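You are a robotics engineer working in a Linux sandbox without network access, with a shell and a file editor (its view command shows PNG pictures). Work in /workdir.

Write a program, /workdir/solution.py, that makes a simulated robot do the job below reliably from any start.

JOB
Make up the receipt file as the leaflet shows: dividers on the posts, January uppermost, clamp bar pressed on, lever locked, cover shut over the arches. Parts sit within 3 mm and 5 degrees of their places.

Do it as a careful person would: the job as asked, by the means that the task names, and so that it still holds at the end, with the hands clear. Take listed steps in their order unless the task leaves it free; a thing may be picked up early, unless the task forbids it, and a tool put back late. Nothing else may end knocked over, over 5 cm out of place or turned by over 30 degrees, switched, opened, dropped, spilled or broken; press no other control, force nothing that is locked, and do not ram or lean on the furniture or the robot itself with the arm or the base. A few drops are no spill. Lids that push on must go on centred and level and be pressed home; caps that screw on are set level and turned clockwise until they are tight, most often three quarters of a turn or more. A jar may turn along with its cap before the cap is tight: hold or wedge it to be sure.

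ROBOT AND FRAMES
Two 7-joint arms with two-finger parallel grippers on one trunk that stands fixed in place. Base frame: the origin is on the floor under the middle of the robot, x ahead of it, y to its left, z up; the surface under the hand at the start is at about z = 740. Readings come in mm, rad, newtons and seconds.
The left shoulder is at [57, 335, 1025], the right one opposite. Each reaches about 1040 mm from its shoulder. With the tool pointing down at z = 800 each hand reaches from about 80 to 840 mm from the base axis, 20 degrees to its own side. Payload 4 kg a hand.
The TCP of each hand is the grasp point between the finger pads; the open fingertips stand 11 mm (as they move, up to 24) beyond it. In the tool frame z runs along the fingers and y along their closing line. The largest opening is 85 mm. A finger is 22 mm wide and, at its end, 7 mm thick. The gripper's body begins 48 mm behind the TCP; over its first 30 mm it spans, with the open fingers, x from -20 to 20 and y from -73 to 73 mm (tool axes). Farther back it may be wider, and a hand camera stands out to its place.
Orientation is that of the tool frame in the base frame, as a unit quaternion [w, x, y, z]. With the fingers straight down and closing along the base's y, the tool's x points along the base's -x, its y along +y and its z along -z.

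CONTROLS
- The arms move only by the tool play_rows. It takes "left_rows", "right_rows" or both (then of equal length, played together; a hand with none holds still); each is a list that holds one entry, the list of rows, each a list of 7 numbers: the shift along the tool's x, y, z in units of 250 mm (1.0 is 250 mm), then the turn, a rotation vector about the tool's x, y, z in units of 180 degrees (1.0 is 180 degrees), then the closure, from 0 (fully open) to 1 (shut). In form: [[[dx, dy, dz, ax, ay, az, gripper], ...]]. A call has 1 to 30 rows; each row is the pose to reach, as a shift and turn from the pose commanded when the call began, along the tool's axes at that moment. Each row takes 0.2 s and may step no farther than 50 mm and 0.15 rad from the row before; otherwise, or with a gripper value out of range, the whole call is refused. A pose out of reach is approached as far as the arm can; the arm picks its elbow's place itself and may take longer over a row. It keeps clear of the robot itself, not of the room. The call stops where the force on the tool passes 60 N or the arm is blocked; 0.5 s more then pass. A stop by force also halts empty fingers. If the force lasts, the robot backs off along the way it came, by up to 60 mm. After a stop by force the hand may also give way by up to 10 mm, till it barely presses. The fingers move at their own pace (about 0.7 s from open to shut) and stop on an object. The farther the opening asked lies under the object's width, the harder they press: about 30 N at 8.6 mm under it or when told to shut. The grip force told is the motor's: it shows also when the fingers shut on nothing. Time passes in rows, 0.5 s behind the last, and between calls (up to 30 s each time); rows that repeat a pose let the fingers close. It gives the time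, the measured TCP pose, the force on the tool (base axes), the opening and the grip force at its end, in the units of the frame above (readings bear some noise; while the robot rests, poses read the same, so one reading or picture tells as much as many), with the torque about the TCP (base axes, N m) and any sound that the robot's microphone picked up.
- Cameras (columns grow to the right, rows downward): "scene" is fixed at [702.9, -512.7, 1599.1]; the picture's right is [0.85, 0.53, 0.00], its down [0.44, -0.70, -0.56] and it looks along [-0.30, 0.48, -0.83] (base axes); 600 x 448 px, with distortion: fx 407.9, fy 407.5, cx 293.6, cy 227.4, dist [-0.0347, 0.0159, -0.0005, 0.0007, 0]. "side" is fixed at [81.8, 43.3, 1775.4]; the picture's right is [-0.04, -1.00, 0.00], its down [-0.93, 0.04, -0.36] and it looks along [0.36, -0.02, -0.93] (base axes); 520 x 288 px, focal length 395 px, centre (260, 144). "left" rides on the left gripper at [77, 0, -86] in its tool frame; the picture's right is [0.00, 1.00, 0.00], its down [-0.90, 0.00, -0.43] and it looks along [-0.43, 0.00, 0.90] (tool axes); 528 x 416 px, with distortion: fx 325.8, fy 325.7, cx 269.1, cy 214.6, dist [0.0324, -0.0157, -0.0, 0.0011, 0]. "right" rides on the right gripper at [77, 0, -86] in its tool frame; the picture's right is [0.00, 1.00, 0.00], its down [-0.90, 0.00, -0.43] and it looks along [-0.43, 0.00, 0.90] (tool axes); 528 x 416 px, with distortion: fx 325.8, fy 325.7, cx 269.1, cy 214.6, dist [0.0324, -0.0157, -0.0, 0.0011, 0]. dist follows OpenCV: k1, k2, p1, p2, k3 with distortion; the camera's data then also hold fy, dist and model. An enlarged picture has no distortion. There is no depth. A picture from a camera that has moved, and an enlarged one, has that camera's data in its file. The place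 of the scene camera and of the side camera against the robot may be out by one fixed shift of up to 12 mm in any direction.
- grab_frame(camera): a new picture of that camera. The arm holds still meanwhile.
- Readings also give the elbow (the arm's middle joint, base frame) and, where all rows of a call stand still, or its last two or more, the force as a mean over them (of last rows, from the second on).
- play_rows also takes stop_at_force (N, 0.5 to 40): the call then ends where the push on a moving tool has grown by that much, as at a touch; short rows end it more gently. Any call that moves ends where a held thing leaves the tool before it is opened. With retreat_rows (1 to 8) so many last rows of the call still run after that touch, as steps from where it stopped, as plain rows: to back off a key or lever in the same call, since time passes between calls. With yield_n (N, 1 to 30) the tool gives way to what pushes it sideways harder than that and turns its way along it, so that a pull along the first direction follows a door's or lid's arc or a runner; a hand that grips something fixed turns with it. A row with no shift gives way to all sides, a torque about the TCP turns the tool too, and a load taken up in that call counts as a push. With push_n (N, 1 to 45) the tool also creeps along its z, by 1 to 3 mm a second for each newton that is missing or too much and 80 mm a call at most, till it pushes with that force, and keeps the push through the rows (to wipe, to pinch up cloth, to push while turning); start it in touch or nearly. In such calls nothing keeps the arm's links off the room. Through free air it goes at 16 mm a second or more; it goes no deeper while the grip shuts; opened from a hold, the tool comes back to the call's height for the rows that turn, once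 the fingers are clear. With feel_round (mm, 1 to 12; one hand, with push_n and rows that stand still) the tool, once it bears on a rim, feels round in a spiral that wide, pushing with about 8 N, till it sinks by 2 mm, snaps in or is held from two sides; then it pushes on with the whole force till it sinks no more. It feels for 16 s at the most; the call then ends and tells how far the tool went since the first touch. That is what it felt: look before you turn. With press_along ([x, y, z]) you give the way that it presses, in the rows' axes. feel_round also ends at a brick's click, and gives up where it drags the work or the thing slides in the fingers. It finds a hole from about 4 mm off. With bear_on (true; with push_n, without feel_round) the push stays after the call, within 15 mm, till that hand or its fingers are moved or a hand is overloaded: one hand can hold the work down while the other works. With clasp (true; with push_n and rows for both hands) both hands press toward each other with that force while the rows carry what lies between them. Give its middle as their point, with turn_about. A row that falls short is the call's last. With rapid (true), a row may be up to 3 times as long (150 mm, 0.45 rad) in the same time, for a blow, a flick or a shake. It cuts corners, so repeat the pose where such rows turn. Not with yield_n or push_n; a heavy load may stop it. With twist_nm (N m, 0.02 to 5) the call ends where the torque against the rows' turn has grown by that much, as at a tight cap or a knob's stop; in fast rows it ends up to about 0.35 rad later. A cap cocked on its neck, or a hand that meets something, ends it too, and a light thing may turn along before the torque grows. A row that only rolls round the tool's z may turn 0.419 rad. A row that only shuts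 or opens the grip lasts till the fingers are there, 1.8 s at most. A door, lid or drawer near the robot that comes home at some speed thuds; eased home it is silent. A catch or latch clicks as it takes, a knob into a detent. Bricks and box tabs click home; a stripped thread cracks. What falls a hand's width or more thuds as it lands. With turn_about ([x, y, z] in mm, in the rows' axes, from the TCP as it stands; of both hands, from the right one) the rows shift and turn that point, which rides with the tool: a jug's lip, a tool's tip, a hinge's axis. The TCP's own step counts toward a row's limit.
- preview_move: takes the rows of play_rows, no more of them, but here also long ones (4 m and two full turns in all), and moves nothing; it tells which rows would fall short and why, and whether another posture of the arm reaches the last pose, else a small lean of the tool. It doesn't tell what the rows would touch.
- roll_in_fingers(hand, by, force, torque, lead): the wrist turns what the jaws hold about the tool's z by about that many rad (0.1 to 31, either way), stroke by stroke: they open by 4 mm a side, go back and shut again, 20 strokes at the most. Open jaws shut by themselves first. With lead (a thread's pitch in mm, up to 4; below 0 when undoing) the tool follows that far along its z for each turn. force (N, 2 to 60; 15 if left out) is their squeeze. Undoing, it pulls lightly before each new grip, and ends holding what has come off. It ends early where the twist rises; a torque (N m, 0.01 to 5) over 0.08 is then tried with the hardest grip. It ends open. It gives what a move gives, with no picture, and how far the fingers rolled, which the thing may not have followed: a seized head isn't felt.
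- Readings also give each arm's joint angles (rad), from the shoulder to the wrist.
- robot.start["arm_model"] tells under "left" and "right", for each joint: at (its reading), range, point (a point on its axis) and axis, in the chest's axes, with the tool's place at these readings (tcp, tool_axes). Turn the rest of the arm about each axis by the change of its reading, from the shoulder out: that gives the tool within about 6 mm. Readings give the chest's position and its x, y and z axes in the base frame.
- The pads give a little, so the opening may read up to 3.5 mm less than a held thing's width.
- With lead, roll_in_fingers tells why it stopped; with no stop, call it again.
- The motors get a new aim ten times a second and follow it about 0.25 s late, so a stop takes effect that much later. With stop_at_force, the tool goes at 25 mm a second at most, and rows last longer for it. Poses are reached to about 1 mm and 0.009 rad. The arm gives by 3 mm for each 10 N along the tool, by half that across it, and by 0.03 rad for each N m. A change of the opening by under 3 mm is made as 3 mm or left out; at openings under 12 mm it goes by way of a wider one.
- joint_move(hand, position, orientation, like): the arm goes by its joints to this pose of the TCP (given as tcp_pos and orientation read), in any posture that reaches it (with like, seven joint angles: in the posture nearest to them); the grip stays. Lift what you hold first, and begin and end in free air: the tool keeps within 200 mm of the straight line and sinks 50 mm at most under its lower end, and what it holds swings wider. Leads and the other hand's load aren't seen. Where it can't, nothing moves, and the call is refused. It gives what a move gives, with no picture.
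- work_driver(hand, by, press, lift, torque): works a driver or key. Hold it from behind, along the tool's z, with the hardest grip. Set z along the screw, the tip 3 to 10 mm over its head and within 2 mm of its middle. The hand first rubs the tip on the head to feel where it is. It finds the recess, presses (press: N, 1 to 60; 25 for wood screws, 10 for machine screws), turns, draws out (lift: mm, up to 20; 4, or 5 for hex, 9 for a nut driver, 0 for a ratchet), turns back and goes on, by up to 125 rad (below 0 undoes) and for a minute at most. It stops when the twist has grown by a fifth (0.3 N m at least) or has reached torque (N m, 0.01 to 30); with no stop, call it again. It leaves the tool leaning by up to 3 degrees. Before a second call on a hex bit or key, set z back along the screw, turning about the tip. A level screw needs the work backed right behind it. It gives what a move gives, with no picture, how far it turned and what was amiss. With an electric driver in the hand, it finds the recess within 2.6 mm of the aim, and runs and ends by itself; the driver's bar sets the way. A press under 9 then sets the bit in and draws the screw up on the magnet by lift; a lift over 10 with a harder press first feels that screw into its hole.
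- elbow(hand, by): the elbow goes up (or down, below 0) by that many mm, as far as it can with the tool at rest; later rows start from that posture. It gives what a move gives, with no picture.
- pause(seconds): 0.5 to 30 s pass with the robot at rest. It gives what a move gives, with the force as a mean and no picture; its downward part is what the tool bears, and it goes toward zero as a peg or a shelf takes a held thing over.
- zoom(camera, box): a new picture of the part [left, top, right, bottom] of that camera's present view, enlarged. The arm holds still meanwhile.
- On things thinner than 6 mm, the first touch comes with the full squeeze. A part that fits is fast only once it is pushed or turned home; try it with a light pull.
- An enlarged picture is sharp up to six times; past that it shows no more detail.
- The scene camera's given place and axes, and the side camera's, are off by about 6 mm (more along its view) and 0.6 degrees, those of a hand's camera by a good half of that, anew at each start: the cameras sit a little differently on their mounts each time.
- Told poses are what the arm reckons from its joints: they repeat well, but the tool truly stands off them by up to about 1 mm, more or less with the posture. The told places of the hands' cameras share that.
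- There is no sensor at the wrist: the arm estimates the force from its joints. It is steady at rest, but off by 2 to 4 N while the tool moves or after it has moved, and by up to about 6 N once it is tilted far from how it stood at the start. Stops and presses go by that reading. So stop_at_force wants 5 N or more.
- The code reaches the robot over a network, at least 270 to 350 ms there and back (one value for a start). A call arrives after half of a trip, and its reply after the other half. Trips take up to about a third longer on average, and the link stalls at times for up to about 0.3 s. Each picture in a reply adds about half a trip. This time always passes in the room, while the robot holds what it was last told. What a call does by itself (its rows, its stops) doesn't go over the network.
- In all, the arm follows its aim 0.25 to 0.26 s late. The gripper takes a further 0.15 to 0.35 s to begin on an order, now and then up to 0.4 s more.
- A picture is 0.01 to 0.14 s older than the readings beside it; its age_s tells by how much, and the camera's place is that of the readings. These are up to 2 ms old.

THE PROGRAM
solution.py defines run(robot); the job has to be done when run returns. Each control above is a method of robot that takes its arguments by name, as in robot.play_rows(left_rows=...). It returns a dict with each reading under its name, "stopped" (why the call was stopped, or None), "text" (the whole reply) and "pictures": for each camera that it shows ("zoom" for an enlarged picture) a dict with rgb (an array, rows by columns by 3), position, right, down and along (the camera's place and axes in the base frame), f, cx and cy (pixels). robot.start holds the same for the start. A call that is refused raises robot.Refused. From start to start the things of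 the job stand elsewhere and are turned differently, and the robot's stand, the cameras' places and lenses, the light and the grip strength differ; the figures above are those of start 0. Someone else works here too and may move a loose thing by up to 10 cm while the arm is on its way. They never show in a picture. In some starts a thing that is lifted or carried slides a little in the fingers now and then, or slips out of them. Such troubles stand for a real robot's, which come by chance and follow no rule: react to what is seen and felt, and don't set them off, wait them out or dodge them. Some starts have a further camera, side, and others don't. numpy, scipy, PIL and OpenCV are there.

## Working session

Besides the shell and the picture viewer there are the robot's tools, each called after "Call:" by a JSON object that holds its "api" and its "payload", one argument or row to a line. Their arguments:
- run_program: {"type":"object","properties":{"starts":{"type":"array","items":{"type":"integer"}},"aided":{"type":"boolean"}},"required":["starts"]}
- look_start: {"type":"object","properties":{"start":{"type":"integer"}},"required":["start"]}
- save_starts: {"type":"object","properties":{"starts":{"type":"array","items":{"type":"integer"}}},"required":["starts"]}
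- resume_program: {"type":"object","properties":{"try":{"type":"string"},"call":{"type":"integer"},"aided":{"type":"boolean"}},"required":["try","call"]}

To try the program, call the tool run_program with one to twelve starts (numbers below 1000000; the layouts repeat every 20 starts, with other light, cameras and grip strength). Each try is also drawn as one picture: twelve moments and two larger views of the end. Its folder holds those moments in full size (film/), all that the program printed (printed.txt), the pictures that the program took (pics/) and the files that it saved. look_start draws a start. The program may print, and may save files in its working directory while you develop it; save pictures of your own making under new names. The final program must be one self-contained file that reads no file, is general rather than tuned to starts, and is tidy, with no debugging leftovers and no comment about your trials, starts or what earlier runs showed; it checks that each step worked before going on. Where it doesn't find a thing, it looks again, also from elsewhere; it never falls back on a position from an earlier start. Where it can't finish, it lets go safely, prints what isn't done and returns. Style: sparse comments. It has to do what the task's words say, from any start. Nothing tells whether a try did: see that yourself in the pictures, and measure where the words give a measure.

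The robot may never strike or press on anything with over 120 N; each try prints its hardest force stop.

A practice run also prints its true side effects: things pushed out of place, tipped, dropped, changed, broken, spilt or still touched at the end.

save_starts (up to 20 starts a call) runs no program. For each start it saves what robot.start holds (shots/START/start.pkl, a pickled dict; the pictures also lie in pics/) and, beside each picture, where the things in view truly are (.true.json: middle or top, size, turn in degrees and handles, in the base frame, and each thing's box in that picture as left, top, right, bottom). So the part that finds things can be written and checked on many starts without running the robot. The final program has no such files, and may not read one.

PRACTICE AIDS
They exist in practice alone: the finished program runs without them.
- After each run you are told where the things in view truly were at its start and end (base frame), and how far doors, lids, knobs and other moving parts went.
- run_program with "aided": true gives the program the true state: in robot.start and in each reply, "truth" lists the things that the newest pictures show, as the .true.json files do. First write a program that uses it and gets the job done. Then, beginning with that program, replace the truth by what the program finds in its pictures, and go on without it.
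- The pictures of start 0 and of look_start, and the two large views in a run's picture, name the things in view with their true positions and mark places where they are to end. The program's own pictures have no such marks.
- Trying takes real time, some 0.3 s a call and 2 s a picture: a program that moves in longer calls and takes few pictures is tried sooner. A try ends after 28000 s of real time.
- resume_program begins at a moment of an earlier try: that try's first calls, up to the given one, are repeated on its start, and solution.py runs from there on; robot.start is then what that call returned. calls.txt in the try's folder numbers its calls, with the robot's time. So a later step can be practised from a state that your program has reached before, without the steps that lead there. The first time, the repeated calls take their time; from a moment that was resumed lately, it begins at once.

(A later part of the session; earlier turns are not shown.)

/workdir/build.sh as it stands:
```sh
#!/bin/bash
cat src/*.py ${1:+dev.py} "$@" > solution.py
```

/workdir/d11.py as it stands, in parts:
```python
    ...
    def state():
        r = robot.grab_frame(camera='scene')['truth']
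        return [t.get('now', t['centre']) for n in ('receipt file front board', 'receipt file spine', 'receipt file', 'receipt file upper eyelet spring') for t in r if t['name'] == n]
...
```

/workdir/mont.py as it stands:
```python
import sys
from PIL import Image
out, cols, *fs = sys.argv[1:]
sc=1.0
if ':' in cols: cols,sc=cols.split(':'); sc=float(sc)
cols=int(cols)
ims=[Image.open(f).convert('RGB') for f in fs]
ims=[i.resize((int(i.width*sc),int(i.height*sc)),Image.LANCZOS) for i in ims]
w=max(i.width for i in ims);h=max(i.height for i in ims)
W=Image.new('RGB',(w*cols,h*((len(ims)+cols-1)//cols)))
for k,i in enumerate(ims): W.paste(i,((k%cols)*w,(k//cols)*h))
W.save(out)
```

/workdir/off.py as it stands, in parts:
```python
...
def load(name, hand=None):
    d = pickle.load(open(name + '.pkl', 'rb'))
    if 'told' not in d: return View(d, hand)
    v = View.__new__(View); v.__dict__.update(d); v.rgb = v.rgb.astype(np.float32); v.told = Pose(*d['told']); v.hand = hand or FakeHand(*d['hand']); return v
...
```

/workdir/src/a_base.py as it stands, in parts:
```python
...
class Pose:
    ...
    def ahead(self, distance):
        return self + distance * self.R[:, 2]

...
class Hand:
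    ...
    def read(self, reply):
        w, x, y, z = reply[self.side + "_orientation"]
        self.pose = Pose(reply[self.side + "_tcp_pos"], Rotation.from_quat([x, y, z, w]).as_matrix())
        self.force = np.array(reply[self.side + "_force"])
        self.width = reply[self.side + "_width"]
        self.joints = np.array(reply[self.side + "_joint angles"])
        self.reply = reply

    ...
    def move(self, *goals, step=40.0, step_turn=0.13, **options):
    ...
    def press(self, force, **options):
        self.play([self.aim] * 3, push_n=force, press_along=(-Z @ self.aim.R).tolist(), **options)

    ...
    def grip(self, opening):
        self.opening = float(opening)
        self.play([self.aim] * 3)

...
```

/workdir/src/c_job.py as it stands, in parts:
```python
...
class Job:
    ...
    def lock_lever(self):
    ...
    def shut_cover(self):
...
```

Call:
{"api": "run_program", "payload": {
  "starts": [0,6],
  "aided": true
}}

```text
start 0: the program ran to its end; ended at 341 s after 213 calls; force stops 0; side effects: none; picture: runs/025_start0/film.png
truly, at the start (base frame, mm): purple divider middle [535.0, 230.0, 822.0], turned -90.0 degrees; blue divider middle [601.0, 140.0, 822.0], turned -90.0 degrees; green divider middle [557.0, 200.0, 822.0], turned -90.0 degrees; pink divider middle [623.0, 110.0, 822.0], turned -90.0 degrees; orange divider middle [513.0, 260.0, 822.0], turned -90.0 degrees; yellow divider middle [579.0, 170.0, 822.0], turned -90.0 degrees; clamp bar middle [513.0, -116.0, 756.0], turned 168.0 degrees; receipt file lever middle [383.0, -6.0, 812.0], turned to 68.0 degrees (shut 0.0, open 68.0); receipt file front board middle [382.0, 248.0, 749.0], turned to -0.0 degrees (shut 101.0, open 0.0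); receipt file middle [382.0, -107.0, 774.0], turned -90.0 degrees; receipt file arches middle [382.0, 23.0, 787.0], turned to 24.0 degrees (shut 0.0, open 25.0); receipt file leaflet middle [787.0, -186.0, 873.0], turned -89.0 degrees; receipt file lower eyelet spring middle [380.0, 144.0, 750.0], slid to -0.0 (shut 0.0, open 2.0); filing board middle [465.0, 70.0, 758.0], turned -90.0 degrees; receipt file spine middle [386.0, 70.0, 749.0], turned to 0.0 degrees (shut 90.0, open 0.0)
truly, at the end (base frame, mm): purple divider middle [383.0, -123.0, 752.0], turned -90.0 degrees; blue divider middle [381.0, -122.0, 753.0], turned -90.0 degrees; green divider middle [381.0, -122.0, 754.0], turned -90.0 degrees; pink divider middle [383.0, -121.0, 755.0], turned -90.0 degrees; orange divider middle [382.0, -123.0, 756.0], turned -90.0 degrees; yellow divider middle [383.0, -123.0, 757.0], turned -90.0 degrees; clamp bar middle [382.0, -21.0, 768.0], turned 91.0 degrees; receipt file lever middle [383.0, -6.0, 812.0], turned to 68.0 degrees (shut 0.0, open 68.0); receipt file arches middle [382.0, 23.0, 787.0], turned to 24.0 degrees (shut 0.0, open 25.0); receipt file middle [382.0, -107.0, 774.0], turned -90.0 degrees; receipt file spine middle [386.0, 70.0, 749.0], turned to 0.0 degrees (shut 90.0, open 0.0); filing board middle [465.0, 70.0, 758.0], turned -90.0 degrees; receipt file upper eyelet spring middle [384.0, 145.0, 750.0], slid to 0.0 (shut 0.0, open 2.0); receipt file front board middle [382.0, 248.0, 749.0], turned to -0.0 degrees (shut 101.0, open 0.0); receipt file leaflet middle [787.0, -186.0, 873.0], turned -89.0 degrees
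truly, parts that move: receipt file lever turns from 0 (shut) to 68 (open) degrees: 68 at the start, 68 to 68 on the way, 68 at the end; receipt file front board turns from 101 (shut) to 0 (open) degrees: -0 at the start, -0 to -0 on the way, -0 at the end; receipt file arches turns from 0 (shut) to 25 (open) degrees: 24 at the start, 24 to 24 on the way, 24 at the end; receipt file lower eyelet spring slides from 0 (shut) to 2 (open) mm: -0 at the start, -0 to -0 on the way, -0 at the end; receipt file spine turns from 90 (shut) to 0 (open) degrees: 0 at the start, 0 to 0 on the way, 0 at the end; receipt file upper eyelet spring slides from 0 (shut) to 2 (open) mm: 0 at the start, 0 to 0 on the way, 0 at the end
Could not press the clamp bar on: the right arm did not get through (out of reach). Not done: press the clamp bar on; lock the lever; shut the cover

start 6: the program ran to its end; ended at 226 s after 141 calls; force stops 0; side effects: none; picture: runs/025_start6/film.png
truly, at the start (base frame, mm): purple divider middle [535.0, 30.0, 822.0], turned -90.0 degrees; blue divider middle [601.0, -60.0, 822.0], turned -90.0 degrees; green divider middle [557.0, 0.0, 822.0], turned -90.0 degrees; pink divider middle [623.0, -90.0, 822.0], turned -90.0 degrees; orange divider middle [513.0, 60.0, 822.0], turned -90.0 degrees; yellow divider middle [579.0, -30.0, 822.0], turned -90.0 degrees; clamp bar middle [527.0, -323.0, 756.0], turned -179.0 degrees; receipt file lever middle [383.0, -206.0, 812.0], turned to 68.0 degrees (shut 0.0, open 68.0); receipt file arches middle [382.0, -177.0, 787.0], turned to 24.0 degrees (shut 0.0, open 25.0); receipt file middle [382.0, -307.0, 774.0], turned -90.0 degrees; receipt file front board middle [382.0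, 48.0, 749.0], turned to -0.0 degrees (shut 101.0, open 0.0); filing board middle [465.0, -130.0, 758.0], turned -90.0 degrees; receipt file spine middle [386.0, -130.0, 749.0], turned to 0.0 degrees (shut 90.0, open 0.0); receipt file upper eyelet spring middle [384.0, -56.0, 750.0], slid to 0.0 (shut 0.0, open 2.0); receipt file lower eyelet spring middle [380.0, -56.0, 750.0], slid to -0.0 (shut 0.0, open 2.0); receipt file leaflet middle [776.0, -408.0, 873.0], turned -93.0 degrees
truly, at the end (base frame, mm): purple divider middle [348.0, -290.0, 752.0], turned -90.0 degrees; blue divider middle [347.0, -290.0, 753.0], turned -89.0 degrees; green divider middle [349.0, -249.0, 844.0], turned -89.0 degrees; pink divider middle [350.0, -289.0, 760.0], turned -89.0 degrees; orange divider middle [390.0, -411.0, 753.0], turned -90.0 degrees; yellow divider middle [579.0, -30.0, 822.0], turned -90.0 degrees; clamp bar middle [527.0, -323.0, 756.0], turned -179.0 degrees; receipt file lever middle [347.0, -174.0, 812.0], turned to 68.0 degrees (shut 0.0, open 68.0); receipt file arches middle [346.0, -145.0, 787.0], turned to 24.0 degrees (shut 0.0, open 25.0); receipt file middle [349.0, -275.0, 774.0], turned -89.0 degrees; receipt file spine middle [349.0, -99.0, 749.0], turned to 0.0 degrees (shut 90.0, open 0.0); receipt file leaflet middle [776.0, -408.0, 873.0], turned -93.0 degrees; filing board middle [465.0, -130.0, 758.0], turned -90.0 degrees; receipt file front board middle [343.0, 79.0, 749.0], turned to -0.0 degrees (shut 101.0, open 0.0)
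truly, parts that move: receipt file lever turns from 0 (shut) to 68 (open) degrees: 68 at the start, 68 to 68 on the way, 68 at the end; receipt file arches turns from 0 (shut) to 25 (open) degrees: 24 at the start, 24 to 24 on the way, 24 at the end; receipt file front board turns from 101 (shut) to 0 (open) degrees: -0 at the start, -0 to -0 on the way, -0 at the end; receipt file spine turns from 90 (shut) to 0 (open) degrees: 0 at the start, 0 to 0 on the way, 0 at the end; receipt file upper eyelet spring slides from 0 (shut) to 2 (open) mm: 0 at the start, 0 to 0 on the way, -0 at the end; receipt file lower eyelet spring slides from 0 (shut) to 2 (open) mm: -0 at the start, -0 to -0 on the way, 0 at the end
not seen on posts pink
Could not put the orange divider on the posts: its holes did not find the posts. Not done: put the orange divider on the posts; put the yellow divider on the posts; press the clamp bar on; lock the lever; shut the cover
```

```bash
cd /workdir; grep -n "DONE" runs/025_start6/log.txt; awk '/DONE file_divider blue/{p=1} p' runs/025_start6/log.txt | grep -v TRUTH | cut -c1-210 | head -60
```

```text
5:DONE survey
37:DONE file_divider purple
60:DONE file_divider blue
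82:DONE file_divider green
118:DONE file_divider pink
140:DONE file_divider orange
DONE file_divider blue
   find_divider v [6] green -> [172.4, 333.7, 146.0] rv[0.0, 0.0, 0.0] 31.412361 
103.2 r draw_divider:741 [172.5, 89.4, 207.4] d [0.2, 0.3, -0.2] F [-0.8, 0.6, 1.3] w 12.0   
   find_divider v [22] green -> [172.4, 333.7, 146.0] rv[0.0, 0.0, 0.0] 44.73635 
105.8 r draw_divider:746 [172.5, 89.4, 167.4] d [-0.6, -0.6, -1.2] F [1.4, -0.8, -0.3] w 12.0   
107.0 r draw_divider:747 [172.5, 89.4, 167.4] d [0.4, -0.2, 0.1] F [0.8, -0.6, 0.3] w 12.0   
109.8 r draw_divider:748 [172.5, 131.7, 152.0] d [0.3, 0.6, 0.0] F [-0.7, -0.4, -0.4] w 12.0   
111.6 r draw_divider:750 [172.5, 131.7, 152.0] d [0.5, 0.5, 0.1] F [0.9, -0.5, -0.3] w 1.2   
113.2 r draw_divider:756 [172.5, 131.7, 192.0] d [0.6, 0.7, 0.2] F [0.4, -0.3, -0.8] w 1.2   
119.0 r draw_divider:759 [80.1, -219.3, 108.9] d [1.1, 0.5, -0.6] F [0.4, 0.5, -1.6] w 1.2   
   follow_file v [23] -> [-0.0, -0.1, 0.0] rv[0.0, 0.0, -0.0]  
   spot_sheet v [23] green [0.9, -34.6, 59.4] rv[-15.1, -0.2, 0.1] -> [0.9, -36.6, 60.0] rv[-15.1, -0.2, 0.1]  
   fit_sheet v [24] green [0.9, -36.6, 60.0] rv[-15.1, -0.2, 0.1] -> [1.4, -36.0, 57.1] rv[-15.1, -0.2, 0.1]  
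121.8 r thread_divider:784 [79.5, -183.3, 104.3] d [0.7, 0.3, -0.2] F [-0.1, 0.0, -1.2] w 1.2   
123.1 r thread_divider:784 [79.5, -183.3, 104.3] d [0.9, 0.2, -0.6] F [-0.1, 0.1, -1.4] w 1.2   
124.3 r thread_divider:784 [79.5, -183.3, 104.3] d [-0.1, -0.0, 0.1] F [0.0, 0.4, -2.5] w 1.2   
   fit_sheet v [25] green [0.3, -0.3, 53.8] rv[-15.0, -0.1, -0.1] -> [0.4, -0.7, 53.5] rv[-15.0, -0.1, 0.0]  
127.8 r thread_divider:792 [79.0, -182.7, 61.4] d [-0.4, 0.2, 0.0] F [-0.4, -0.8, -0.6] w 1.2   
129.6 r thread_divider:798 [79.0, -182.7, 61.4] d [-0.4, 0.1, 0.2] F [-0.4, -1.0, -0.5] w 12.0   
131.4 r thread_divider:799 [84.2, -235.5, 75.7] d [-1.1, -0.0, 0.1] F [1.2, 1.3, 0.0] w 12.0   
   fit_sheet v [26] green [0.0, 0.0, 5.0] rv[0.0, 0.0, 0.0] -> [1.4, -1.5, 3.9] rv[0.0, 0.0, -0.2]  
DONE file_divider green
   find_divider v [6] pink -> [237.7, 245.8, 146.0] rv[0.0, 0.0, 0.2] 27.375034 
137.4 r draw_divider:741 [237.8, 1.5, 207.4] d [-0.4, -0.0, 1.4] F [0.0, -1.1, -0.9] w 12.0   
   find_divider v [28] pink -> [238.5, 243.8, 146.0] rv[0.0, 0.0, 0.0] 42.492805 
140.0 r draw_divider:746 [238.6, -0.5, 167.4] d [0.1, -0.1, 0.9] F [1.1, 1.1, -1.1] w 12.0   
141.2 r draw_divider:747 [238.6, -0.5, 167.4] d [-0.7, -0.0, 0.0] F [0.4, 0.1, -0.3] w 12.0   
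144.0 r draw_divider:748 [238.5, 41.8, 152.0] d [-0.7, 0.1, 0.3] F [0.0, 0.4, -1.3] w 12.0   
146.0 r draw_divider:750 [238.5, 41.8, 152.0] d [-0.1, 0.1, -0.5] F [1.2, 1.0, -0.8] w 1.2   
147.6 r draw_divider:756 [238.5, 41.8, 192.0] d [-0.9, -0.3, 0.3] F [-0.7, -0.1, -3.2] w 1.2   
153.1 r draw_divider:759 [79.5, -219.5, 109.7] d [-0.6, -0.6, -1.0] F [0.5, 0.2, 0.3] w 1.2   
   follow_file v [29] -> [-0.0, 0.1, 0.0] rv[0.0, 0.0, -0.0]  
   spot_sheet v [29] pink [-0.8, -35.6, 60.3] rv[-14.8, 0.1, 0.1] -> [0.2, -35.6, 60.3] rv[-14.8, 0.1, 0.1]  
   fit_sheet v [30] pink [0.2, -35.6, 60.3] rv[-14.8, 0.1, 0.1] -> [-0.0, -35.9, 59.2] rv[-14.8, 0.1, 0.1]  
155.8 r thread_divider:784 [78.7, -184.6, 103.7] d [0.2, -0.6, -0.6] F [-1.8, -0.4, 0.5] w 1.2   
157.1 r thread_divider:784 [78.7, -184.6, 103.7] d [-0.5, 0.0, 0.3] F [-1.2, 0.0, -0.1] w 1.2   
158.3 r thread_divider:784 [78.7, -184.6, 103.7] d [-0.6, 0.0, 0.3] F [-0.4, -0.4, -0.6] w 1.2   
159.5 r thread_divider:784 [78.7, -184.6, 103.7] d [0.3, 0.4, -0.8] F [0.1, -0.7, 0.3] w 1.2   
160.7 r thread_divider:784 [78.7, -184.6, 103.7] d [0.2, -0.6, 0.3] F [0.8, -0.5, -0.1] w 1.2   
   fit_sheet v [31] pink [-0.0, -1.1, 53.8] rv[-15.0, -0.1, 0.1] -> [-0.3, -2.1, 53.6] rv[-15.0, -0.1, 0.2]  
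162.4 r thread_divider:784 [78.6, -183.7, 104.0] d [0.7, -0.4, 0.0] F [0.8, -0.1, 0.0] w 1.2   
163.6 r thread_divider:784 [78.6, -183.7, 104.0] d [-0.2, 0.3, 0.2] F [1.4, 1.1, 0.1] w 1.2   
164.8 r thread_divider:784 [78.6, -183.7, 104.0] d [-0.3, 0.2, 0.1] F [0.5, 0.3, -0.7] w 1.2   
166.1 r thread_divider:784 [78.6, -183.7, 104.0] d [0.1, -0.6, -0.1] F [0.4, 0.0, -0.8] w 1.2   
167.3 r thread_divider:784 [78.6, -183.7, 104.0] d [-0.2, 0.0, 0.1] F [0.9, -0.3, -0.7] w 1.2   
   fit_sheet v [32] pink [1.1, -0.3, 51.9] rv[-15.4, -0.3, -0.4] -> [0.9, -0.0, 52.3] rv[-15.4, -0.3, -0.3]  
169.0 r thread_divider:784 [78.7, -184.0, 103.6] d [-0.3, 0.5, 0.5] F [0.8, -0.3, -0.7] w 1.2   
170.2 r thread_divider:784 [78.7, -184.0, 103.6] d [-0.1, -0.1, -0.5] F [1.9, -0.1, -1.4] w 1.2   
171.4 r thread_divider:784 [78.7, -184.0, 103.6] d [0.1, -0.3, -0.2] F [1.7, 0.0, -1.4] w 1.2   
172.7 r thread_divider:784 [78.7, -184.0, 103.6] d [0.1, -0.0, -0.1] F [1.9, 1.1, -1.2] w 1.2   
173.9 r thread_divider:784 [78.7, -184.0, 103.6] d [0.1, -0.1, 0.3] F [2.3, 0.4, -2.2] w 1.2   
   fit_sheet v [33] pink [-0.1, -0.5, 54.4] rv[-14.8, -0.1, 0.1] -> [0.3, -0.5, 53.9] rv[-14.8, -0.1, 0.0]  
177.4 r thread_divider:792 [78.6, -183.5, 62.0] d [-0.1, 0.2, -0.2] F [-0.9, 0.4, 0.8] w 1.2   
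179.2 r thread_divider:798 [78.6, -183.5, 62.0] d [-0.1, 0.2, 0.0] F [-0.9, 0.3, 0.9] w 12.0   
181.0 r thread_divider:799 [78.6, -236.6, 76.3] d [-0.1, -0.5, 0.4] F [0.0, 1.2, -0.6] w 12.0   
   fit_sheet v [34] pink [0.0, 0.0, 6.0] rv[0.0, 0.0, 0.0] -> None  
DONE file_divider pink
   find_divider v [6] orange -> [128.9, 393.7, 146.0] rv[0.0, 0.0, 0.0] 43.65491 
187.0 r draw_divider:741 [129.0, 149.4, 207.4] d [0.4, -0.1, 1.3] F [0.9, 0.1, 0.7] w 12.0   
   find_divider v [36] orange -> [128.5, 395.7, 146.0] rv[0.0, 0.0, 0.0] 55.950497 
```

```bash
cd /workdir && awk '/DONE file_divider yellow/{p=1} p' runs/025_start0/log.txt | grep -v TRUTH | cut -c1-230
```

```text
DONE file_divider yellow
260.6 l find_bar:820 [20.0, 412.5, 309.2] d [-0.2, -0.2, 0.2] F [-2.4, 0.7, -0.1] w 85.2   
262.5 r find_bar:822 [83.9, -236.3, 200.0] d [-0.3, -0.5, 0.5] F [0.6, 2.3, -2.6] w 85.2   
266.1 r find_bar:824 [140.0, -102.5, 289.2] d [-1.5, 0.5, 0.5] F [-1.3, 0.4, -2.2] w 85.2   
   spot_bar v [46] -> ['[132.0, -94.0, 3.0] rv 1.39', '[0.0, 29.0, 3.0] rv[0. 0.58', '[82.5, -160.0, 3.0] rv 0.57']  
269.2 r find_bar:829 [44.3, -103.2, 178.1] d [-1.1, -0.6, -0.4] F [-1.0, 0.3, -2.1] w 85.2   
272.3 r find_bar:829 [149.9, -131.3, 182.0] d [-0.6, 0.3, -0.1] F [0.2, -0.5, -1.9] w 85.2   
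   fit_bar v [48, 50] [132.0, -94.0, 3.0] rv[0.0, 0.0, 75.0] -> [130.8, -94.4, -3.2] rv[0.9, 1.2, 78.2] (np.float64(-395.8712463378906), [-61, -396, -396, -396, -149]) 
278.1 r stage_bar:849 [132.6, -94.7, 72.3] d [-0.3, -0.3, 0.0] F [-0.5, 0.0, -0.7] w 42.0   
279.4 r take_bar:867 [132.1, -94.6, 52.3] d [0.0, -0.3, -0.2] F [-0.5, 0.6, 0.4] w 42.0   
281.4 r take_bar:869 [131.5, -94.5, 27.3] d [0.1, 0.1, -0.0] F [-0.7, 0.3, 0.4] w 42.0   
283.4 r take_bar:872 [131.5, -94.5, 27.3] d [0.1, 0.1, 0.1] F [-1.3, 0.3, 0.8] w 27.9   
284.9 r stage_bar:856 [131.5, -94.5, 52.3] d [-0.5, 0.3, 0.2] F [-1.4, 0.7, -2.1] w 27.9   
289.6 r stage_bar:857 [0.1, -100.1, 45.6] d [-0.2, -0.7, -1.0] F [-0.6, -0.5, 0.8] w 27.9   
291.7 r stage_bar:858 [0.1, -100.1, 32.6] d [0.0, -0.3, 4.9] F [-0.1, -0.1, 0.8] w 27.9 STOP stopped in row 7 (right hand): the force on the tool changed by as much as was asked; the commanded pose now l 
293.1 r stage_bar:858 [0.1, -100.4, 37.5] d [0.1, 0.1, 0.0] F [-0.4, 0.0, 0.5] w 27.9   
295.1 r stage_bar:859 [0.1, -100.4, 37.5] d [0.7, -0.4, -0.1] F [-0.1, -0.3, -0.3] w 42.0   
297.8 r stage_bar:860 [0.0, -176.6, 127.2] d [-0.2, 0.1, 0.4] F [0.6, 1.0, -0.9] w 42.0   
300.9 l stage_bar:861 [-20.0, 22.5, 289.2] d [-0.1, -0.2, 0.4] F [-1.9, 1.0, -2.0] w 85.2   
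   follow_file v [51] -> [0.1, 0.1, 0.0] rv[0.0, 0.0, 0.0]  
   fit_plate v [52] [-0.1, -100.1, 8.5] rv[0.0, 0.0, 0.0] -> [1.2, -101.0, 7.5] rv[0.0, 0.0, 0.4]  [np.float64(-0.01), np.float64(-0.06), np.float64(-0.07), np.float64(-0.01), np.float64(0.0), np.float64(0.02)]
303.5 r take_bar:867 [1.4, -128.8, 57.5] d [-0.5, 0.6, -0.3] F [-0.6, 1.0, -3.6] w 42.0   
304.7 r take_bar:868 [1.4, -128.8, 57.5] d [0.4, -1.1, -0.2] F [-0.1, 1.0, -2.8] w 42.0   
305.9 r take_bar:868 [1.4, -128.8, 57.5] d [0.4, 0.9, 0.3] F [0.6, 1.6, -2.4] w 42.0   
307.1 r take_bar:868 [1.4, -128.8, 57.5] d [-0.5, -0.6, 0.2] F [0.6, 0.4, -2.5] w 42.0   
308.3 r take_bar:868 [1.4, -128.8, 57.5] d [0.0, -0.3, 0.1] F [-0.1, 2.1, -2.2] w 42.0   
310.4 r take_bar:869 [1.3, -114.5, 37.0] d [-0.3, -0.5, -0.4] F [0.2, -0.1, -2.8] w 42.0   
312.4 r take_bar:872 [1.3, -114.5, 37.0] d [-0.2, -0.6, -0.3] F [0.1, 0.0, -2.8] w 27.9   
314.8 r press_bar:886 [-0.2, -36.0, 81.9] d [0.2, -0.1, 0.1] F [0.4, 0.2, -2.2] w 27.9   
   follow_file v [53] -> [-0.0, 0.1, 0.0] rv[0.0, 0.0, 0.0]  
   fit_plate v [54] [0.1, -22.1, 53.7] rv[0.0, 0.0, 0.4] -> [-0.2, -22.3, 52.3] rv[0.0, 0.0, 0.4]  [np.float64(-0.04), np.float64(0.14), np.float64(0.14), np.float64(-0.03), np.float64(0.08), np.float64(0.09)]
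317.2 r press_bar:891 [0.1, -13.9, 81.3] d [-0.2, -0.3, -0.5] F [0.5, 0.1, -2.3] w 27.9   
318.4 r press_bar:891 [0.1, -13.9, 81.3] d [0.2, 0.4, 0.5] F [0.3, 1.1, -1.9] w 27.9   
319.6 r press_bar:891 [0.1, -13.9, 81.3] d [-0.6, 0.1, -0.6] F [-0.4, 0.5, -1.3] w 27.9   
320.8 r press_bar:891 [0.1, -13.9, 81.3] d [0.8, -0.3, 0.4] F [-1.3, -0.4, -1.5] w 27.9   
322.0 r press_bar:891 [0.1, -13.9, 81.3] d [-0.4, -0.2, -0.8] F [0.0, 0.3, -0.9] w 27.9   
326.0 r press_bar:892 [0.1, -13.9, 38.7] d [-0.4, 0.0, 1.1] F [0.1, 0.9, 3.7] w 27.9   
327.4 r press_bar:898 [0.1, -13.9, 38.7] d [-0.5, -0.5, -1.1] F [-2.4, -1.5, 23.2] w 27.9   heard: snap
329.7 r press_bar:901 [0.1, -13.9, 38.7] d [-0.5, -1.0, -1.1] F [0.1, 1.5, -1.0] w 40.0   
331.1 r press_bar:902 [0.0, -59.7, 104.3] d [-0.6, -0.1, -11.2] F [0.3, 1.1, -2.5] w 40.0 STOP  
EXC mount_bar Failed('the right arm did not get through (out of reach)')
DONE mount_bar
339.3 r let_go:1021 [-0.5, -59.8, 250.0] d [0.2, 0.1, -0.4] F [0.3, 1.4, -3.0] w 40.0   
340.5 l let_go:1021 [-20.1, 22.3, 289.2] d [0.2, -0.3, 0.5] F [-0.9, 2.1, -0.4] w 85.2   
```

```bash
cd /workdir && tail -12 runs/017_start6/printed.txt | cut -c1-400; grep TRUTH runs/025_start6/log.txt | cut -c1-420; awk '/DONE file_divider pink/{p=1} p' runs/025_start6/log.txt | grep -v TRUTH | cut -c1-210 | head -24
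```

```text
right_mean force: [-3.44, -9.97, 21.44]
right_moment: [0.6, -0.13, 0.07]
right_width: 28.1
right_grip_force: 42.8
right_joint angles: [-
   truth {'name': 'yellow divider', 'centre': [384.0, -323.0, 757.0], 'yaw': -90.0, 'tilt': 0, 'foot_top_z': [756.0, 759.0]}
   truth {'name': 'clamp bar', 'centre': [382.0, -221.0, 768.0], 'yaw': 90.0, 'tilt': 0, 'foot_top_z': [760.0, 776.0]}
 r t 324.0 aim [ 381.8 -233.7  785.7] d [-0.1 -0.2  2.7] [ 0.26 -0.1  -0.09] F [-0.9 -1.9 -1.7] M [0.39, -0.07, -0.04] w 39.6 
 r t 325.4 aim [ 381.4 -264.3  828.9] d [0. 0. 0.] [0. 0. 0.] F [-0.6 -1.6 -1.5] M [0.5, -0.02, -0.22] w 39.6 
   truth {'name': 'yellow divider', 'centre': [384.0, -323.0, 757.0], 'yaw': -90.0, 'tilt': 0, 'foot_top_z': [756.0, 759.0]}
   truth {'name': 'clamp bar', 'centre': [382.0, -221.0, 768.0], 'yaw': 90.0, 'tilt': 0, 'foot_top_z': [760.0, 776.0]}
[ 0.09 -0.42  8.84] rv [ 0.    0.   -0.05]
TRUTH survey purple [535.0, 30.0, 822.0] -90.0 91; blue [601.0, -60.0, 822.0] -90.0 91; green [557.0, 0.0, 822.0] -90.0 91; pink [623.0, -90.0, 822.0] -90.0 91; orange [513.0, 60.0, 822.0] -90.0 91; yellow [579.0, -30.0, 822.0] -90.0 91; clamp bar [527.0, -323.0, 756.0] -179.0 0; rf lever 68.0; rf arches 24.0; filing board [465.0, -130.0, 758.0] -90.0 0; rf spine 0.0; rf [382.0, -307.0, 774.0] -90.0 0; rf front board
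TRUTH file_divider purple [381.0, -323.0, 752.0] -91.0 0; blue [601.0, -60.0, 822.0] -90.0 91; green [557.0, 0.0, 822.0] -90.0 91; pink [623.0, -90.0, 822.0] -90.0 91; orange [513.0, 60.0, 822.0] -90.0 91; yellow [579.0, -30.0, 822.0] -90.0 91; clamp bar [527.0, -323.0, 756.0] -179.0 0; rf [382.0, -307.0, 774.0] -90.0 0; rf lever 68.0; rf arches 24.0; rf spine 0.0; filing board [465.0, -130.0, 758.0] -90.0 0; rf lowe
TRUTH file_divider purple [381.0, -322.0, 752.0] -91.0 0; blue [381.0, -323.0, 753.0] -90.0 0; green [557.0, 0.0, 822.0] -90.0 91; pink [623.0, -90.0, 822.0] -90.0 91; orange [513.0, 60.0, 822.0] -90.0 91; yellow [579.0, -30.0, 822.0] -90.0 91; clamp bar [527.0, -323.0, 756.0] -179.0 0; rf [382.0, -307.0, 774.0] -90.0 0; rf lever 68.0; rf arches 24.0; rf spine 0.0; filing board [465.0, -130.0, 758.0] -90.0 0; rf lowe
TRUTH file_divider purple [381.0, -322.0, 752.0] -91.0 0; blue [380.0, -323.0, 753.0] -90.0 0; green [383.0, -323.0, 754.0] -90.0 0; pink [623.0, -90.0, 822.0] -90.0 91; orange [513.0, 60.0, 822.0] -90.0 91; yellow [579.0, -30.0, 822.0] -90.0 91; clamp bar [527.0, -323.0, 756.0] -179.0 0; rf [382.0, -307.0, 774.0] -90.0 0; rf lever 68.0; rf arches 24.0; rf spine 0.0; filing board [465.0, -130.0, 758.0] -90.0 0; rf lo
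TRUTH file_divider purple [381.0, -322.0, 752.0] -91.0 0; blue [380.0, -322.0, 753.0] -90.0 0; green [383.0, -282.0, 843.0] -90.0 53; pink [383.0, -320.0, 760.0] -90.0 4; orange [513.0, 60.0, 822.0] -90.0 91; yellow [579.0, -30.0, 822.0] -90.0 91; clamp bar [527.0, -323.0, 756.0] -179.0 0; rf [382.0, -307.0, 774.0] -90.0 0; rf lever 68.0; rf arches 24.0; rf spine 0.0; filing board [465.0, -130.0, 758.0] -90.0 0; rf l
TRUTH file_divider purple [348.0, -290.0, 752.0] -90.0 0; blue [347.0, -291.0, 753.0] -89.0 0; green [349.0, -250.0, 843.0] -89.0 53; pink [350.0, -289.0, 760.0] -89.0 4; orange [383.0, -374.0, 835.0] -90.0 15; yellow [579.0, -30.0, 822.0] -90.0 91; clamp bar [527.0, -323.0, 756.0] -179.0 0; rf lever 68.0; rf [349.0, -275.0, 774.0] -89.0 0; rf arches 24.0; rf spine 0.0; filing board [465.0, -130.0, 758.0] -90.0 0; rf
DONE file_divider pink
   find_divider v [6] orange -> [128.9, 393.7, 146.0] rv[0.0, 0.0, 0.0] 43.65491 
187.0 r draw_divider:741 [129.0, 149.4, 207.4] d [0.4, -0.1, 1.3] F [0.9, 0.1, 0.7] w 12.0   
   find_divider v [36] orange -> [128.5, 395.7, 146.0] rv[0.0, 0.0, 0.0] 55.950497 
189.5 r draw_divider:746 [128.6, 151.4, 167.4] d [0.5, -0.5, 0.3] F [1.0, -1.0, -0.6] w 12.0   
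192.4 r draw_divider:748 [128.5, 193.7, 152.0] d [0.8, -0.1, 0.3] F [-0.8, -0.4, -1.0] w 12.0   
194.2 r draw_divider:750 [128.5, 193.7, 152.0] d [1.1, -0.2, 0.4] F [-0.1, -0.3, -0.7] w 1.2   
195.8 r draw_divider:756 [128.5, 193.7, 192.0] d [0.9, -0.2, 0.4] F [-1.5, -0.9, -1.7] w 1.2   
202.0 r draw_divider:759 [80.4, -220.1, 108.5] d [-0.4, 0.2, 0.5] F [0.6, 1.0, -1.0] w 1.2   
   follow_file v [37] -> None  
   spot_sheet v [37] orange [0.0, -34.4, 61.7] rv[-14.8, -0.1, -0.1] -> None  
205.3 r thread_divider:777 [80.4, -226.1, 108.5] d [-0.6, 0.0, 0.6] F [-0.6, 0.9, -1.0] w 1.2   
   follow_file v [38] -> None  
   spot_sheet v [38] orange [-0.1, -40.5, 62.0] rv[-14.7, -0.2, -0.1] -> None  
208.9 r thread_divider:777 [80.4, -232.1, 108.5] d [-0.8, 0.2, -0.2] F [-0.5, 1.1, -1.4] w 1.2   
   follow_file v [39] -> None  
   spot_sheet v [39] orange [-0.1, -46.3, 61.0] rv[-14.8, -0.0, -0.2] -> None  
212.6 r thread_divider:777 [80.4, -238.1, 108.5] d [-0.5, 0.5, 0.1] F [-0.4, 0.6, -0.9] w 1.2   
   follow_file v [40] -> None  
   spot_sheet v [40] orange [0.2, -52.0, 61.3] rv[-14.8, -0.0, -0.2] -> None  
EXC file_divider Failed('its holes did not find the posts')
DONE file_divider orange
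217.5 r let_go:1018 [80.4, -238.1, 15.0] d [-1.4, -0.3, 42.2] F [0.2, 1.4, 0.5] w 1.2 STOP stopped in row 13 (right hand): the force on the tool changed by as much as was asked; the commanded pose now  
219.3 r let_go:1019 [79.0, -238.4, 57.2] d [0.4, -0.1, -0.8] F [0.8, 0.3, -1.4] w 14.9   
```

View /workdir/runs/025_start6/film.png

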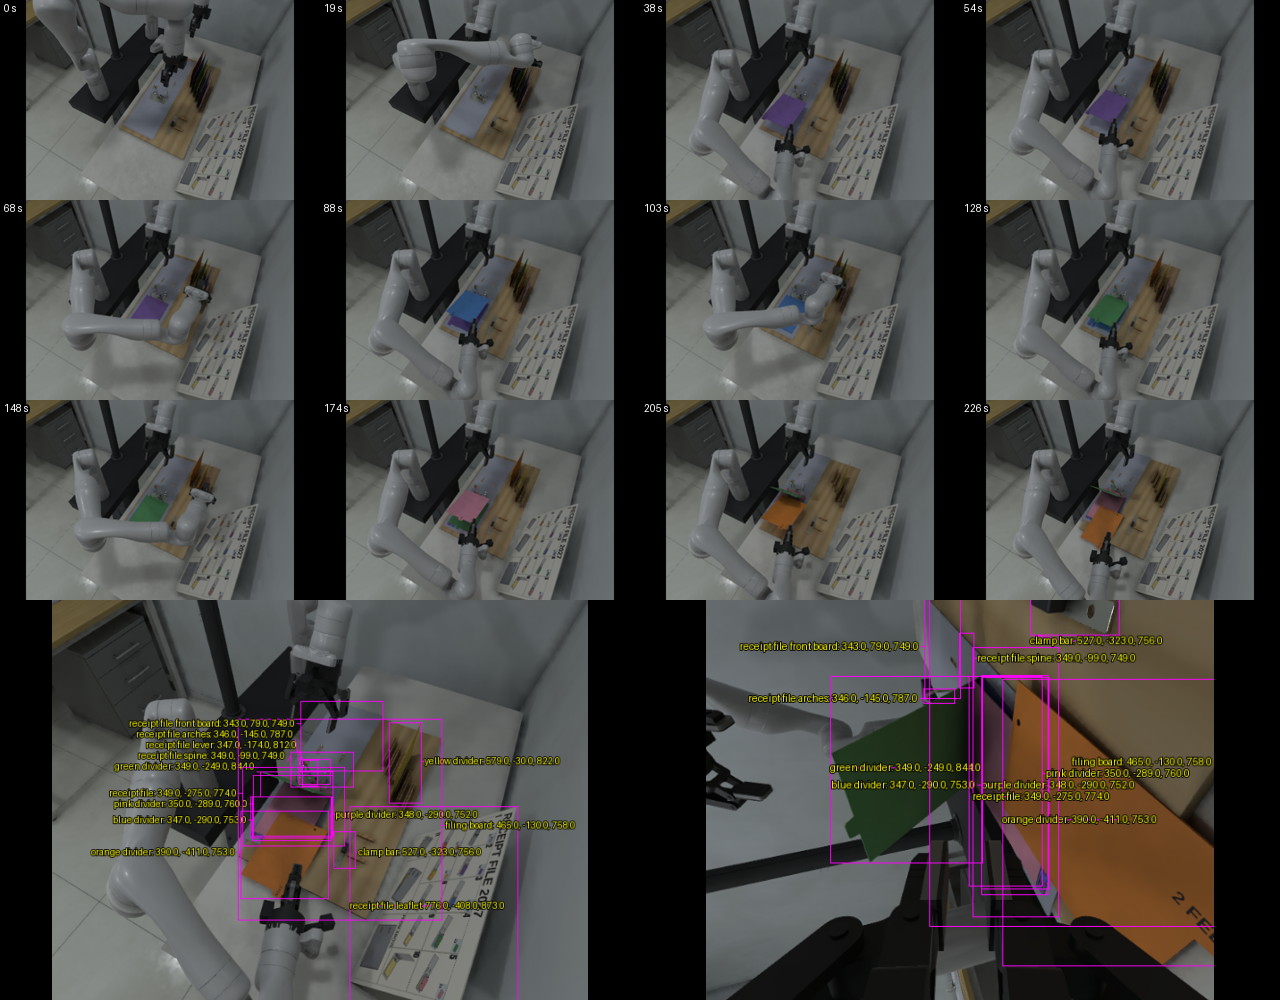

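```bash
cd /workdir && python mont.py tmp/m.png 3:0.7 runs/025_start6/v/26.png runs/025_start6/v/33.png runs/025_start6/v/34.png
```

```text
(no output)
```

View /workdir/tmp/m.png

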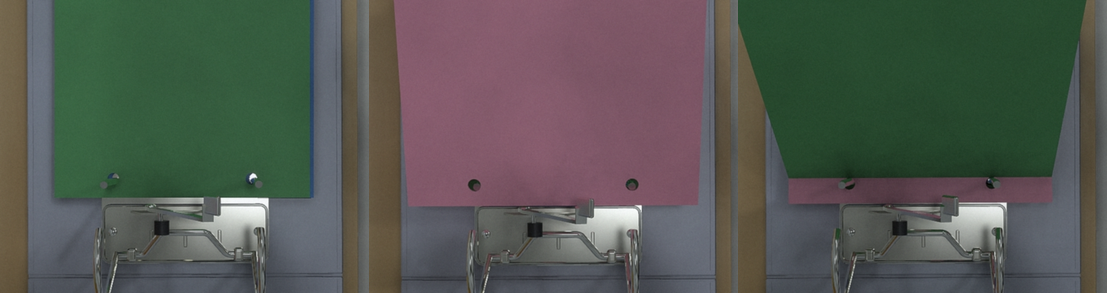

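```bash
cd /workdir && cat >> dv.py <<'EOF'
def resume(robot, run, layout):
    st = pickle.load(open(f'/workdir/shots/{layout % 20}/start.pkl', 'rb'))
    for k in st:
        if k not in robot.start: robot.start[k] = st[k]
    r = robot.pause(seconds=0.5)
    job = Job(robot); s = pickle.load(open(f'/workdir/runs/{run}/state.pk', 'rb'))
    job.file, job.rack = Pose(*s['file']), Pose(*s['rack'])
    for h in (job.left, job.right):
        h.read(r); h.aim = h.pose; h.opening = 0 if r[h.side + '_grip_force'] > 5 else min(85, h.width); h.mount_error, h.white = s[h.side]
    return job
EOF
grep -n -E " (326\.0|327\.4|257\.[0-9]|258\.[0-9]) s" runs/025_start0/calls.txt; grep -E " (1[0-9]|2[0-9]|3[0-9]|4[0-9]|5[0-9]|60)\.[0-9] s" runs/025_start6/calls.txt | tr '\n' ';' | cut -c1-900; grep -E "thread_divider:79[2-9]" runs/025_start6/log.txt | cut -c1-60
cat > r1.py <<'EOF'

def run(robot):
    job = resume(robot, '025_start0', 0); h = job.right
    def show():
        print([l for l in h.reply['text'].split('\n') if not l.startswith(('left', 'right_j', 'right_e', 'chest', 'truth', 'right_o', 'right_m', 'right_g'))][:12])
    h.press(28); show()
    h.grip(40); show()
    h.move(h.aim.ahead(-20)); show()
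    h.move(h.aim.ahead(-60)); show()
    job.lock_lever()
    job.shut_cover()
EOF
./build.sh dv.py r1.py
```

```text
166:166 257.0 s grab_frame
167:167 257.5 s grab_frame
206:206 326.0 s play_rows
207:207 327.4 s play_rows
3 10.9 s joint_move;4 11.2 s grab_frame;5 13.9 s play_rows;6 14.3 s grab_frame;7 17.6 s play_rows;8 17.9 s grab_frame;9 18.8 s grab_frame;10 19.3 s grab_frame;11 22.6 s play_rows;12 22.9 s grab_frame;13 23.4 s zoom;14 25.1 s play_rows;15 28.0 s play_rows;16 30.0 s play_rows;17 31.6 s play_rows;18 37.6 s play_rows;19 37.9 s grab_frame;20 38.6 s zoom;21 40.4 s play_rows;22 41.6 s play_rows;23 42.8 s play_rows;24 44.0 s play_rows;25 45.3 s play_rows;26 45.6 s zoom;27 47.0 s play_rows;28 48.2 s play_rows;29 49.4 s play_rows;30 50.6 s play_rows;31 51.9 s play_rows;32 52.2 s zoom;33 53.6 s play_rows;34 54.8 s play_rows;35 55.1 s zoom;36 58.4 s play_rows;37 60.0 s play_rows;
58.4 r thread_divider:792 [79.1, -183.1, 58.6] d [0.1, -0.2,
60.0 r thread_divider:798 [79.1, -183.1, 58.6] d [0.1, -0.3,
61.8 r thread_divider:799 [96.7, -233.4, 72.2] d [0.3, 0.2, 
93.6 r thread_divider:792 [78.9, -183.7, 60.1] d [-0.6, -0.5
95.4 r thread_divider:798 [78.9, -183.7, 60.1] d [-0.6, -0.5
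97.2 r thread_divider:799 [89.3, -235.8, 74.2] d [-0.0, -0.3
127.8 r thread_divider:792 [79.0, -182.7, 61.4] d [-0.4, 0.2
129.6 r thread_divider:798 [79.0, -182.7, 61.4] d [-0.4, 0.1
131.4 r thread_divider:799 [84.2, -235.5, 75.7] d [-1.1, -0.
177.4 r thread_divider:792 [78.6, -183.5, 62.0] d [-0.1, 0.2
179.2 r thread_divider:798 [78.6, -183.5, 62.0] d [-0.1, 0.2
181.0 r thread_divider:799 [78.6, -236.6, 76.3] d [-0.1, -0.
```

Call:
{"api": "resume_program", "payload": {
  "try": "025_start0",
  "call": 206,
  "aided": true
}}

```text
start 0: the program crashed; ended at 392 s after 31 calls; force stops 0; side effects: none; picture: runs/026_start0/film.png
truly, at the start (base frame, mm): purple divider middle [535.0, 230.0, 822.0], turned -90.0 degrees; blue divider middle [601.0, 140.0, 822.0], turned -90.0 degrees; green divider middle [557.0, 200.0, 822.0], turned -90.0 degrees; pink divider middle [623.0, 110.0, 822.0], turned -90.0 degrees; orange divider middle [513.0, 260.0, 822.0], turned -90.0 degrees; yellow divider middle [579.0, 170.0, 822.0], turned -90.0 degrees; clamp bar middle [513.0, -116.0, 756.0], turned 168.0 degrees; receipt file lever middle [383.0, -6.0, 812.0], turned to 68.0 degrees (shut 0.0, open 68.0); receipt file front board middle [382.0, 248.0, 749.0], turned to -0.0 degrees (shut 101.0, open 0.0); receipt file middle [382.0, -107.0, 774.0], turned -90.0 degrees; receipt file arches middle [382.0, 23.0, 787.0], turned to 24.0 degrees (shut 0.0, open 25.0); receipt file leaflet middle [787.0, -186.0, 873.0], turned -89.0 degrees; receipt file lower eyelet spring middle [380.0, 144.0, 750.0], slid to -0.0 (shut 0.0, open 2.0); filing board middle [465.0, 70.0, 758.0], turned -90.0 degrees; receipt file spine middle [386.0, 70.0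, 749.0], turned to 0.0 degrees (shut 90.0, open 0.0)
truly, at the end (base frame, mm): purple divider middle [385.0, -122.0, 752.0], turned -89.0 degrees; blue divider middle [383.0, -122.0, 753.0], turned -90.0 degrees; green divider middle [383.0, -121.0, 754.0], turned -89.0 degrees; pink divider middle [385.0, -121.0, 755.0], turned -89.0 degrees; orange divider middle [384.0, -122.0, 756.0], turned -90.0 degrees; yellow divider middle [385.0, -122.0, 757.0], turned -90.0 degrees; clamp bar middle [383.0, -21.0, 768.0], turned 91.0 degrees; receipt file middle [383.0, -106.0, 774.0], turned -90.0 degrees; receipt file lever middle [352.0, -5.0, 766.0], turned to -0.0 degrees (shut 0.0, open 68.0); receipt file arches middle [383.0, 10.0, 785.0], turned to -0.0 degrees (shut 0.0, open 25.0); receipt file spine middle [386.0, 70.0, 749.0], turned to 0.0 degrees (shut 90.0, open 0.0); receipt file front board middle [382.0, 84.0, 891.0], turned to 98.7 degrees (shut 101.0, open 0.0); filing board middle [465.0, 70.0, 758.0], turned -90.0 degrees; receipt file leaflet middle [787.0, -186.0, 873.0], turned -89.0 degrees
truly, parts that move: receipt file lever turns from 0 (shut) to 68 (open) degrees: 68 at the start, -0 to 68 on the way, -0 at the end; receipt file front board turns from 101 (shut) to 0 (open) degrees: -0 at the start, -0 to 98.9 on the way, 98.7 at the end; receipt file arches turns from 0 (shut) to 25 (open) degrees: 24 at the start, -0 to 24 on the way, -0 at the end; receipt file lower eyelet spring slides from 0 (shut) to 2 (open) mm: -0 at the start, -0 to -0 on the way, -0 at the end; receipt file spine turns from 90 (shut) to 0 (open) degrees: 0 at the start, 0 to 0 on the way, 0 at the end; receipt file upper eyelet spring slides from 0 (shut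) to 2 (open) mm: 0 at the start, 0 to 0 on the way, 0 at the end
['clock: 328.7', 'right_tcp_pos: [382.1, -35.9, 787.5]', 'right_force: [-2.1, -2.0, 23.2]', 'right_width: 27.9', "right joints allow a turn about the tool's z of: [4.189, -6.283]", 'heard: snap']
['clock: 331.0', 'right_tcp_pos: [382.1, -36.2, 787.6]', 'right_force: [0.5, 1.9, -1.2]', 'right_width: 40.0', "right joints allow a turn about the tool's z of: [4.189, -6.283]"]
['clock: 332.2', 'right_tcp_pos: [382.2, -47.0, 793.9]', 'right_force: [0.5, 1.9, -3.0]', 'right_width: 40.0', "right joints allow a turn about the tool's z of: [2.618, -6.283]"]
['clock: 333.6', 'right_tcp_pos: [381.8, -80.9, 843.8]', 'right_force: [-0.2, 0.8, -0.8]', 'right_width: 40.0', "right joints allow a turn about the tool's z of: [2.269, -6.283]"]
Traceback (most recent call last):
  File "solution.py", line 1160, in run
    job.shut_cover()
    ~~~~~~~~~~~~~~^^
  File "solution.py", line 1132, in w
    try: return f(job, *a)
                ~^^^^^^^^^
  File "solution.py", line 945, in shut_cover
    if self.fold_cover():
       ~~~~~~~~~~~~~~~^^
  File "solution.py", line 987, in fold_cover
    hand.travel(hand.aim + 40 * Z)
    ~~~~~~~~~~~^^^^^^^^^^^^^^^^^^^
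  File "solution.py", line 188, in travel
    raise Failed(f"the {self.side} arm did not get through ({self.reply['stopped'] or 'out of reach'})")
<run_path>.Failed: the right arm did not get through (out of reach)
```

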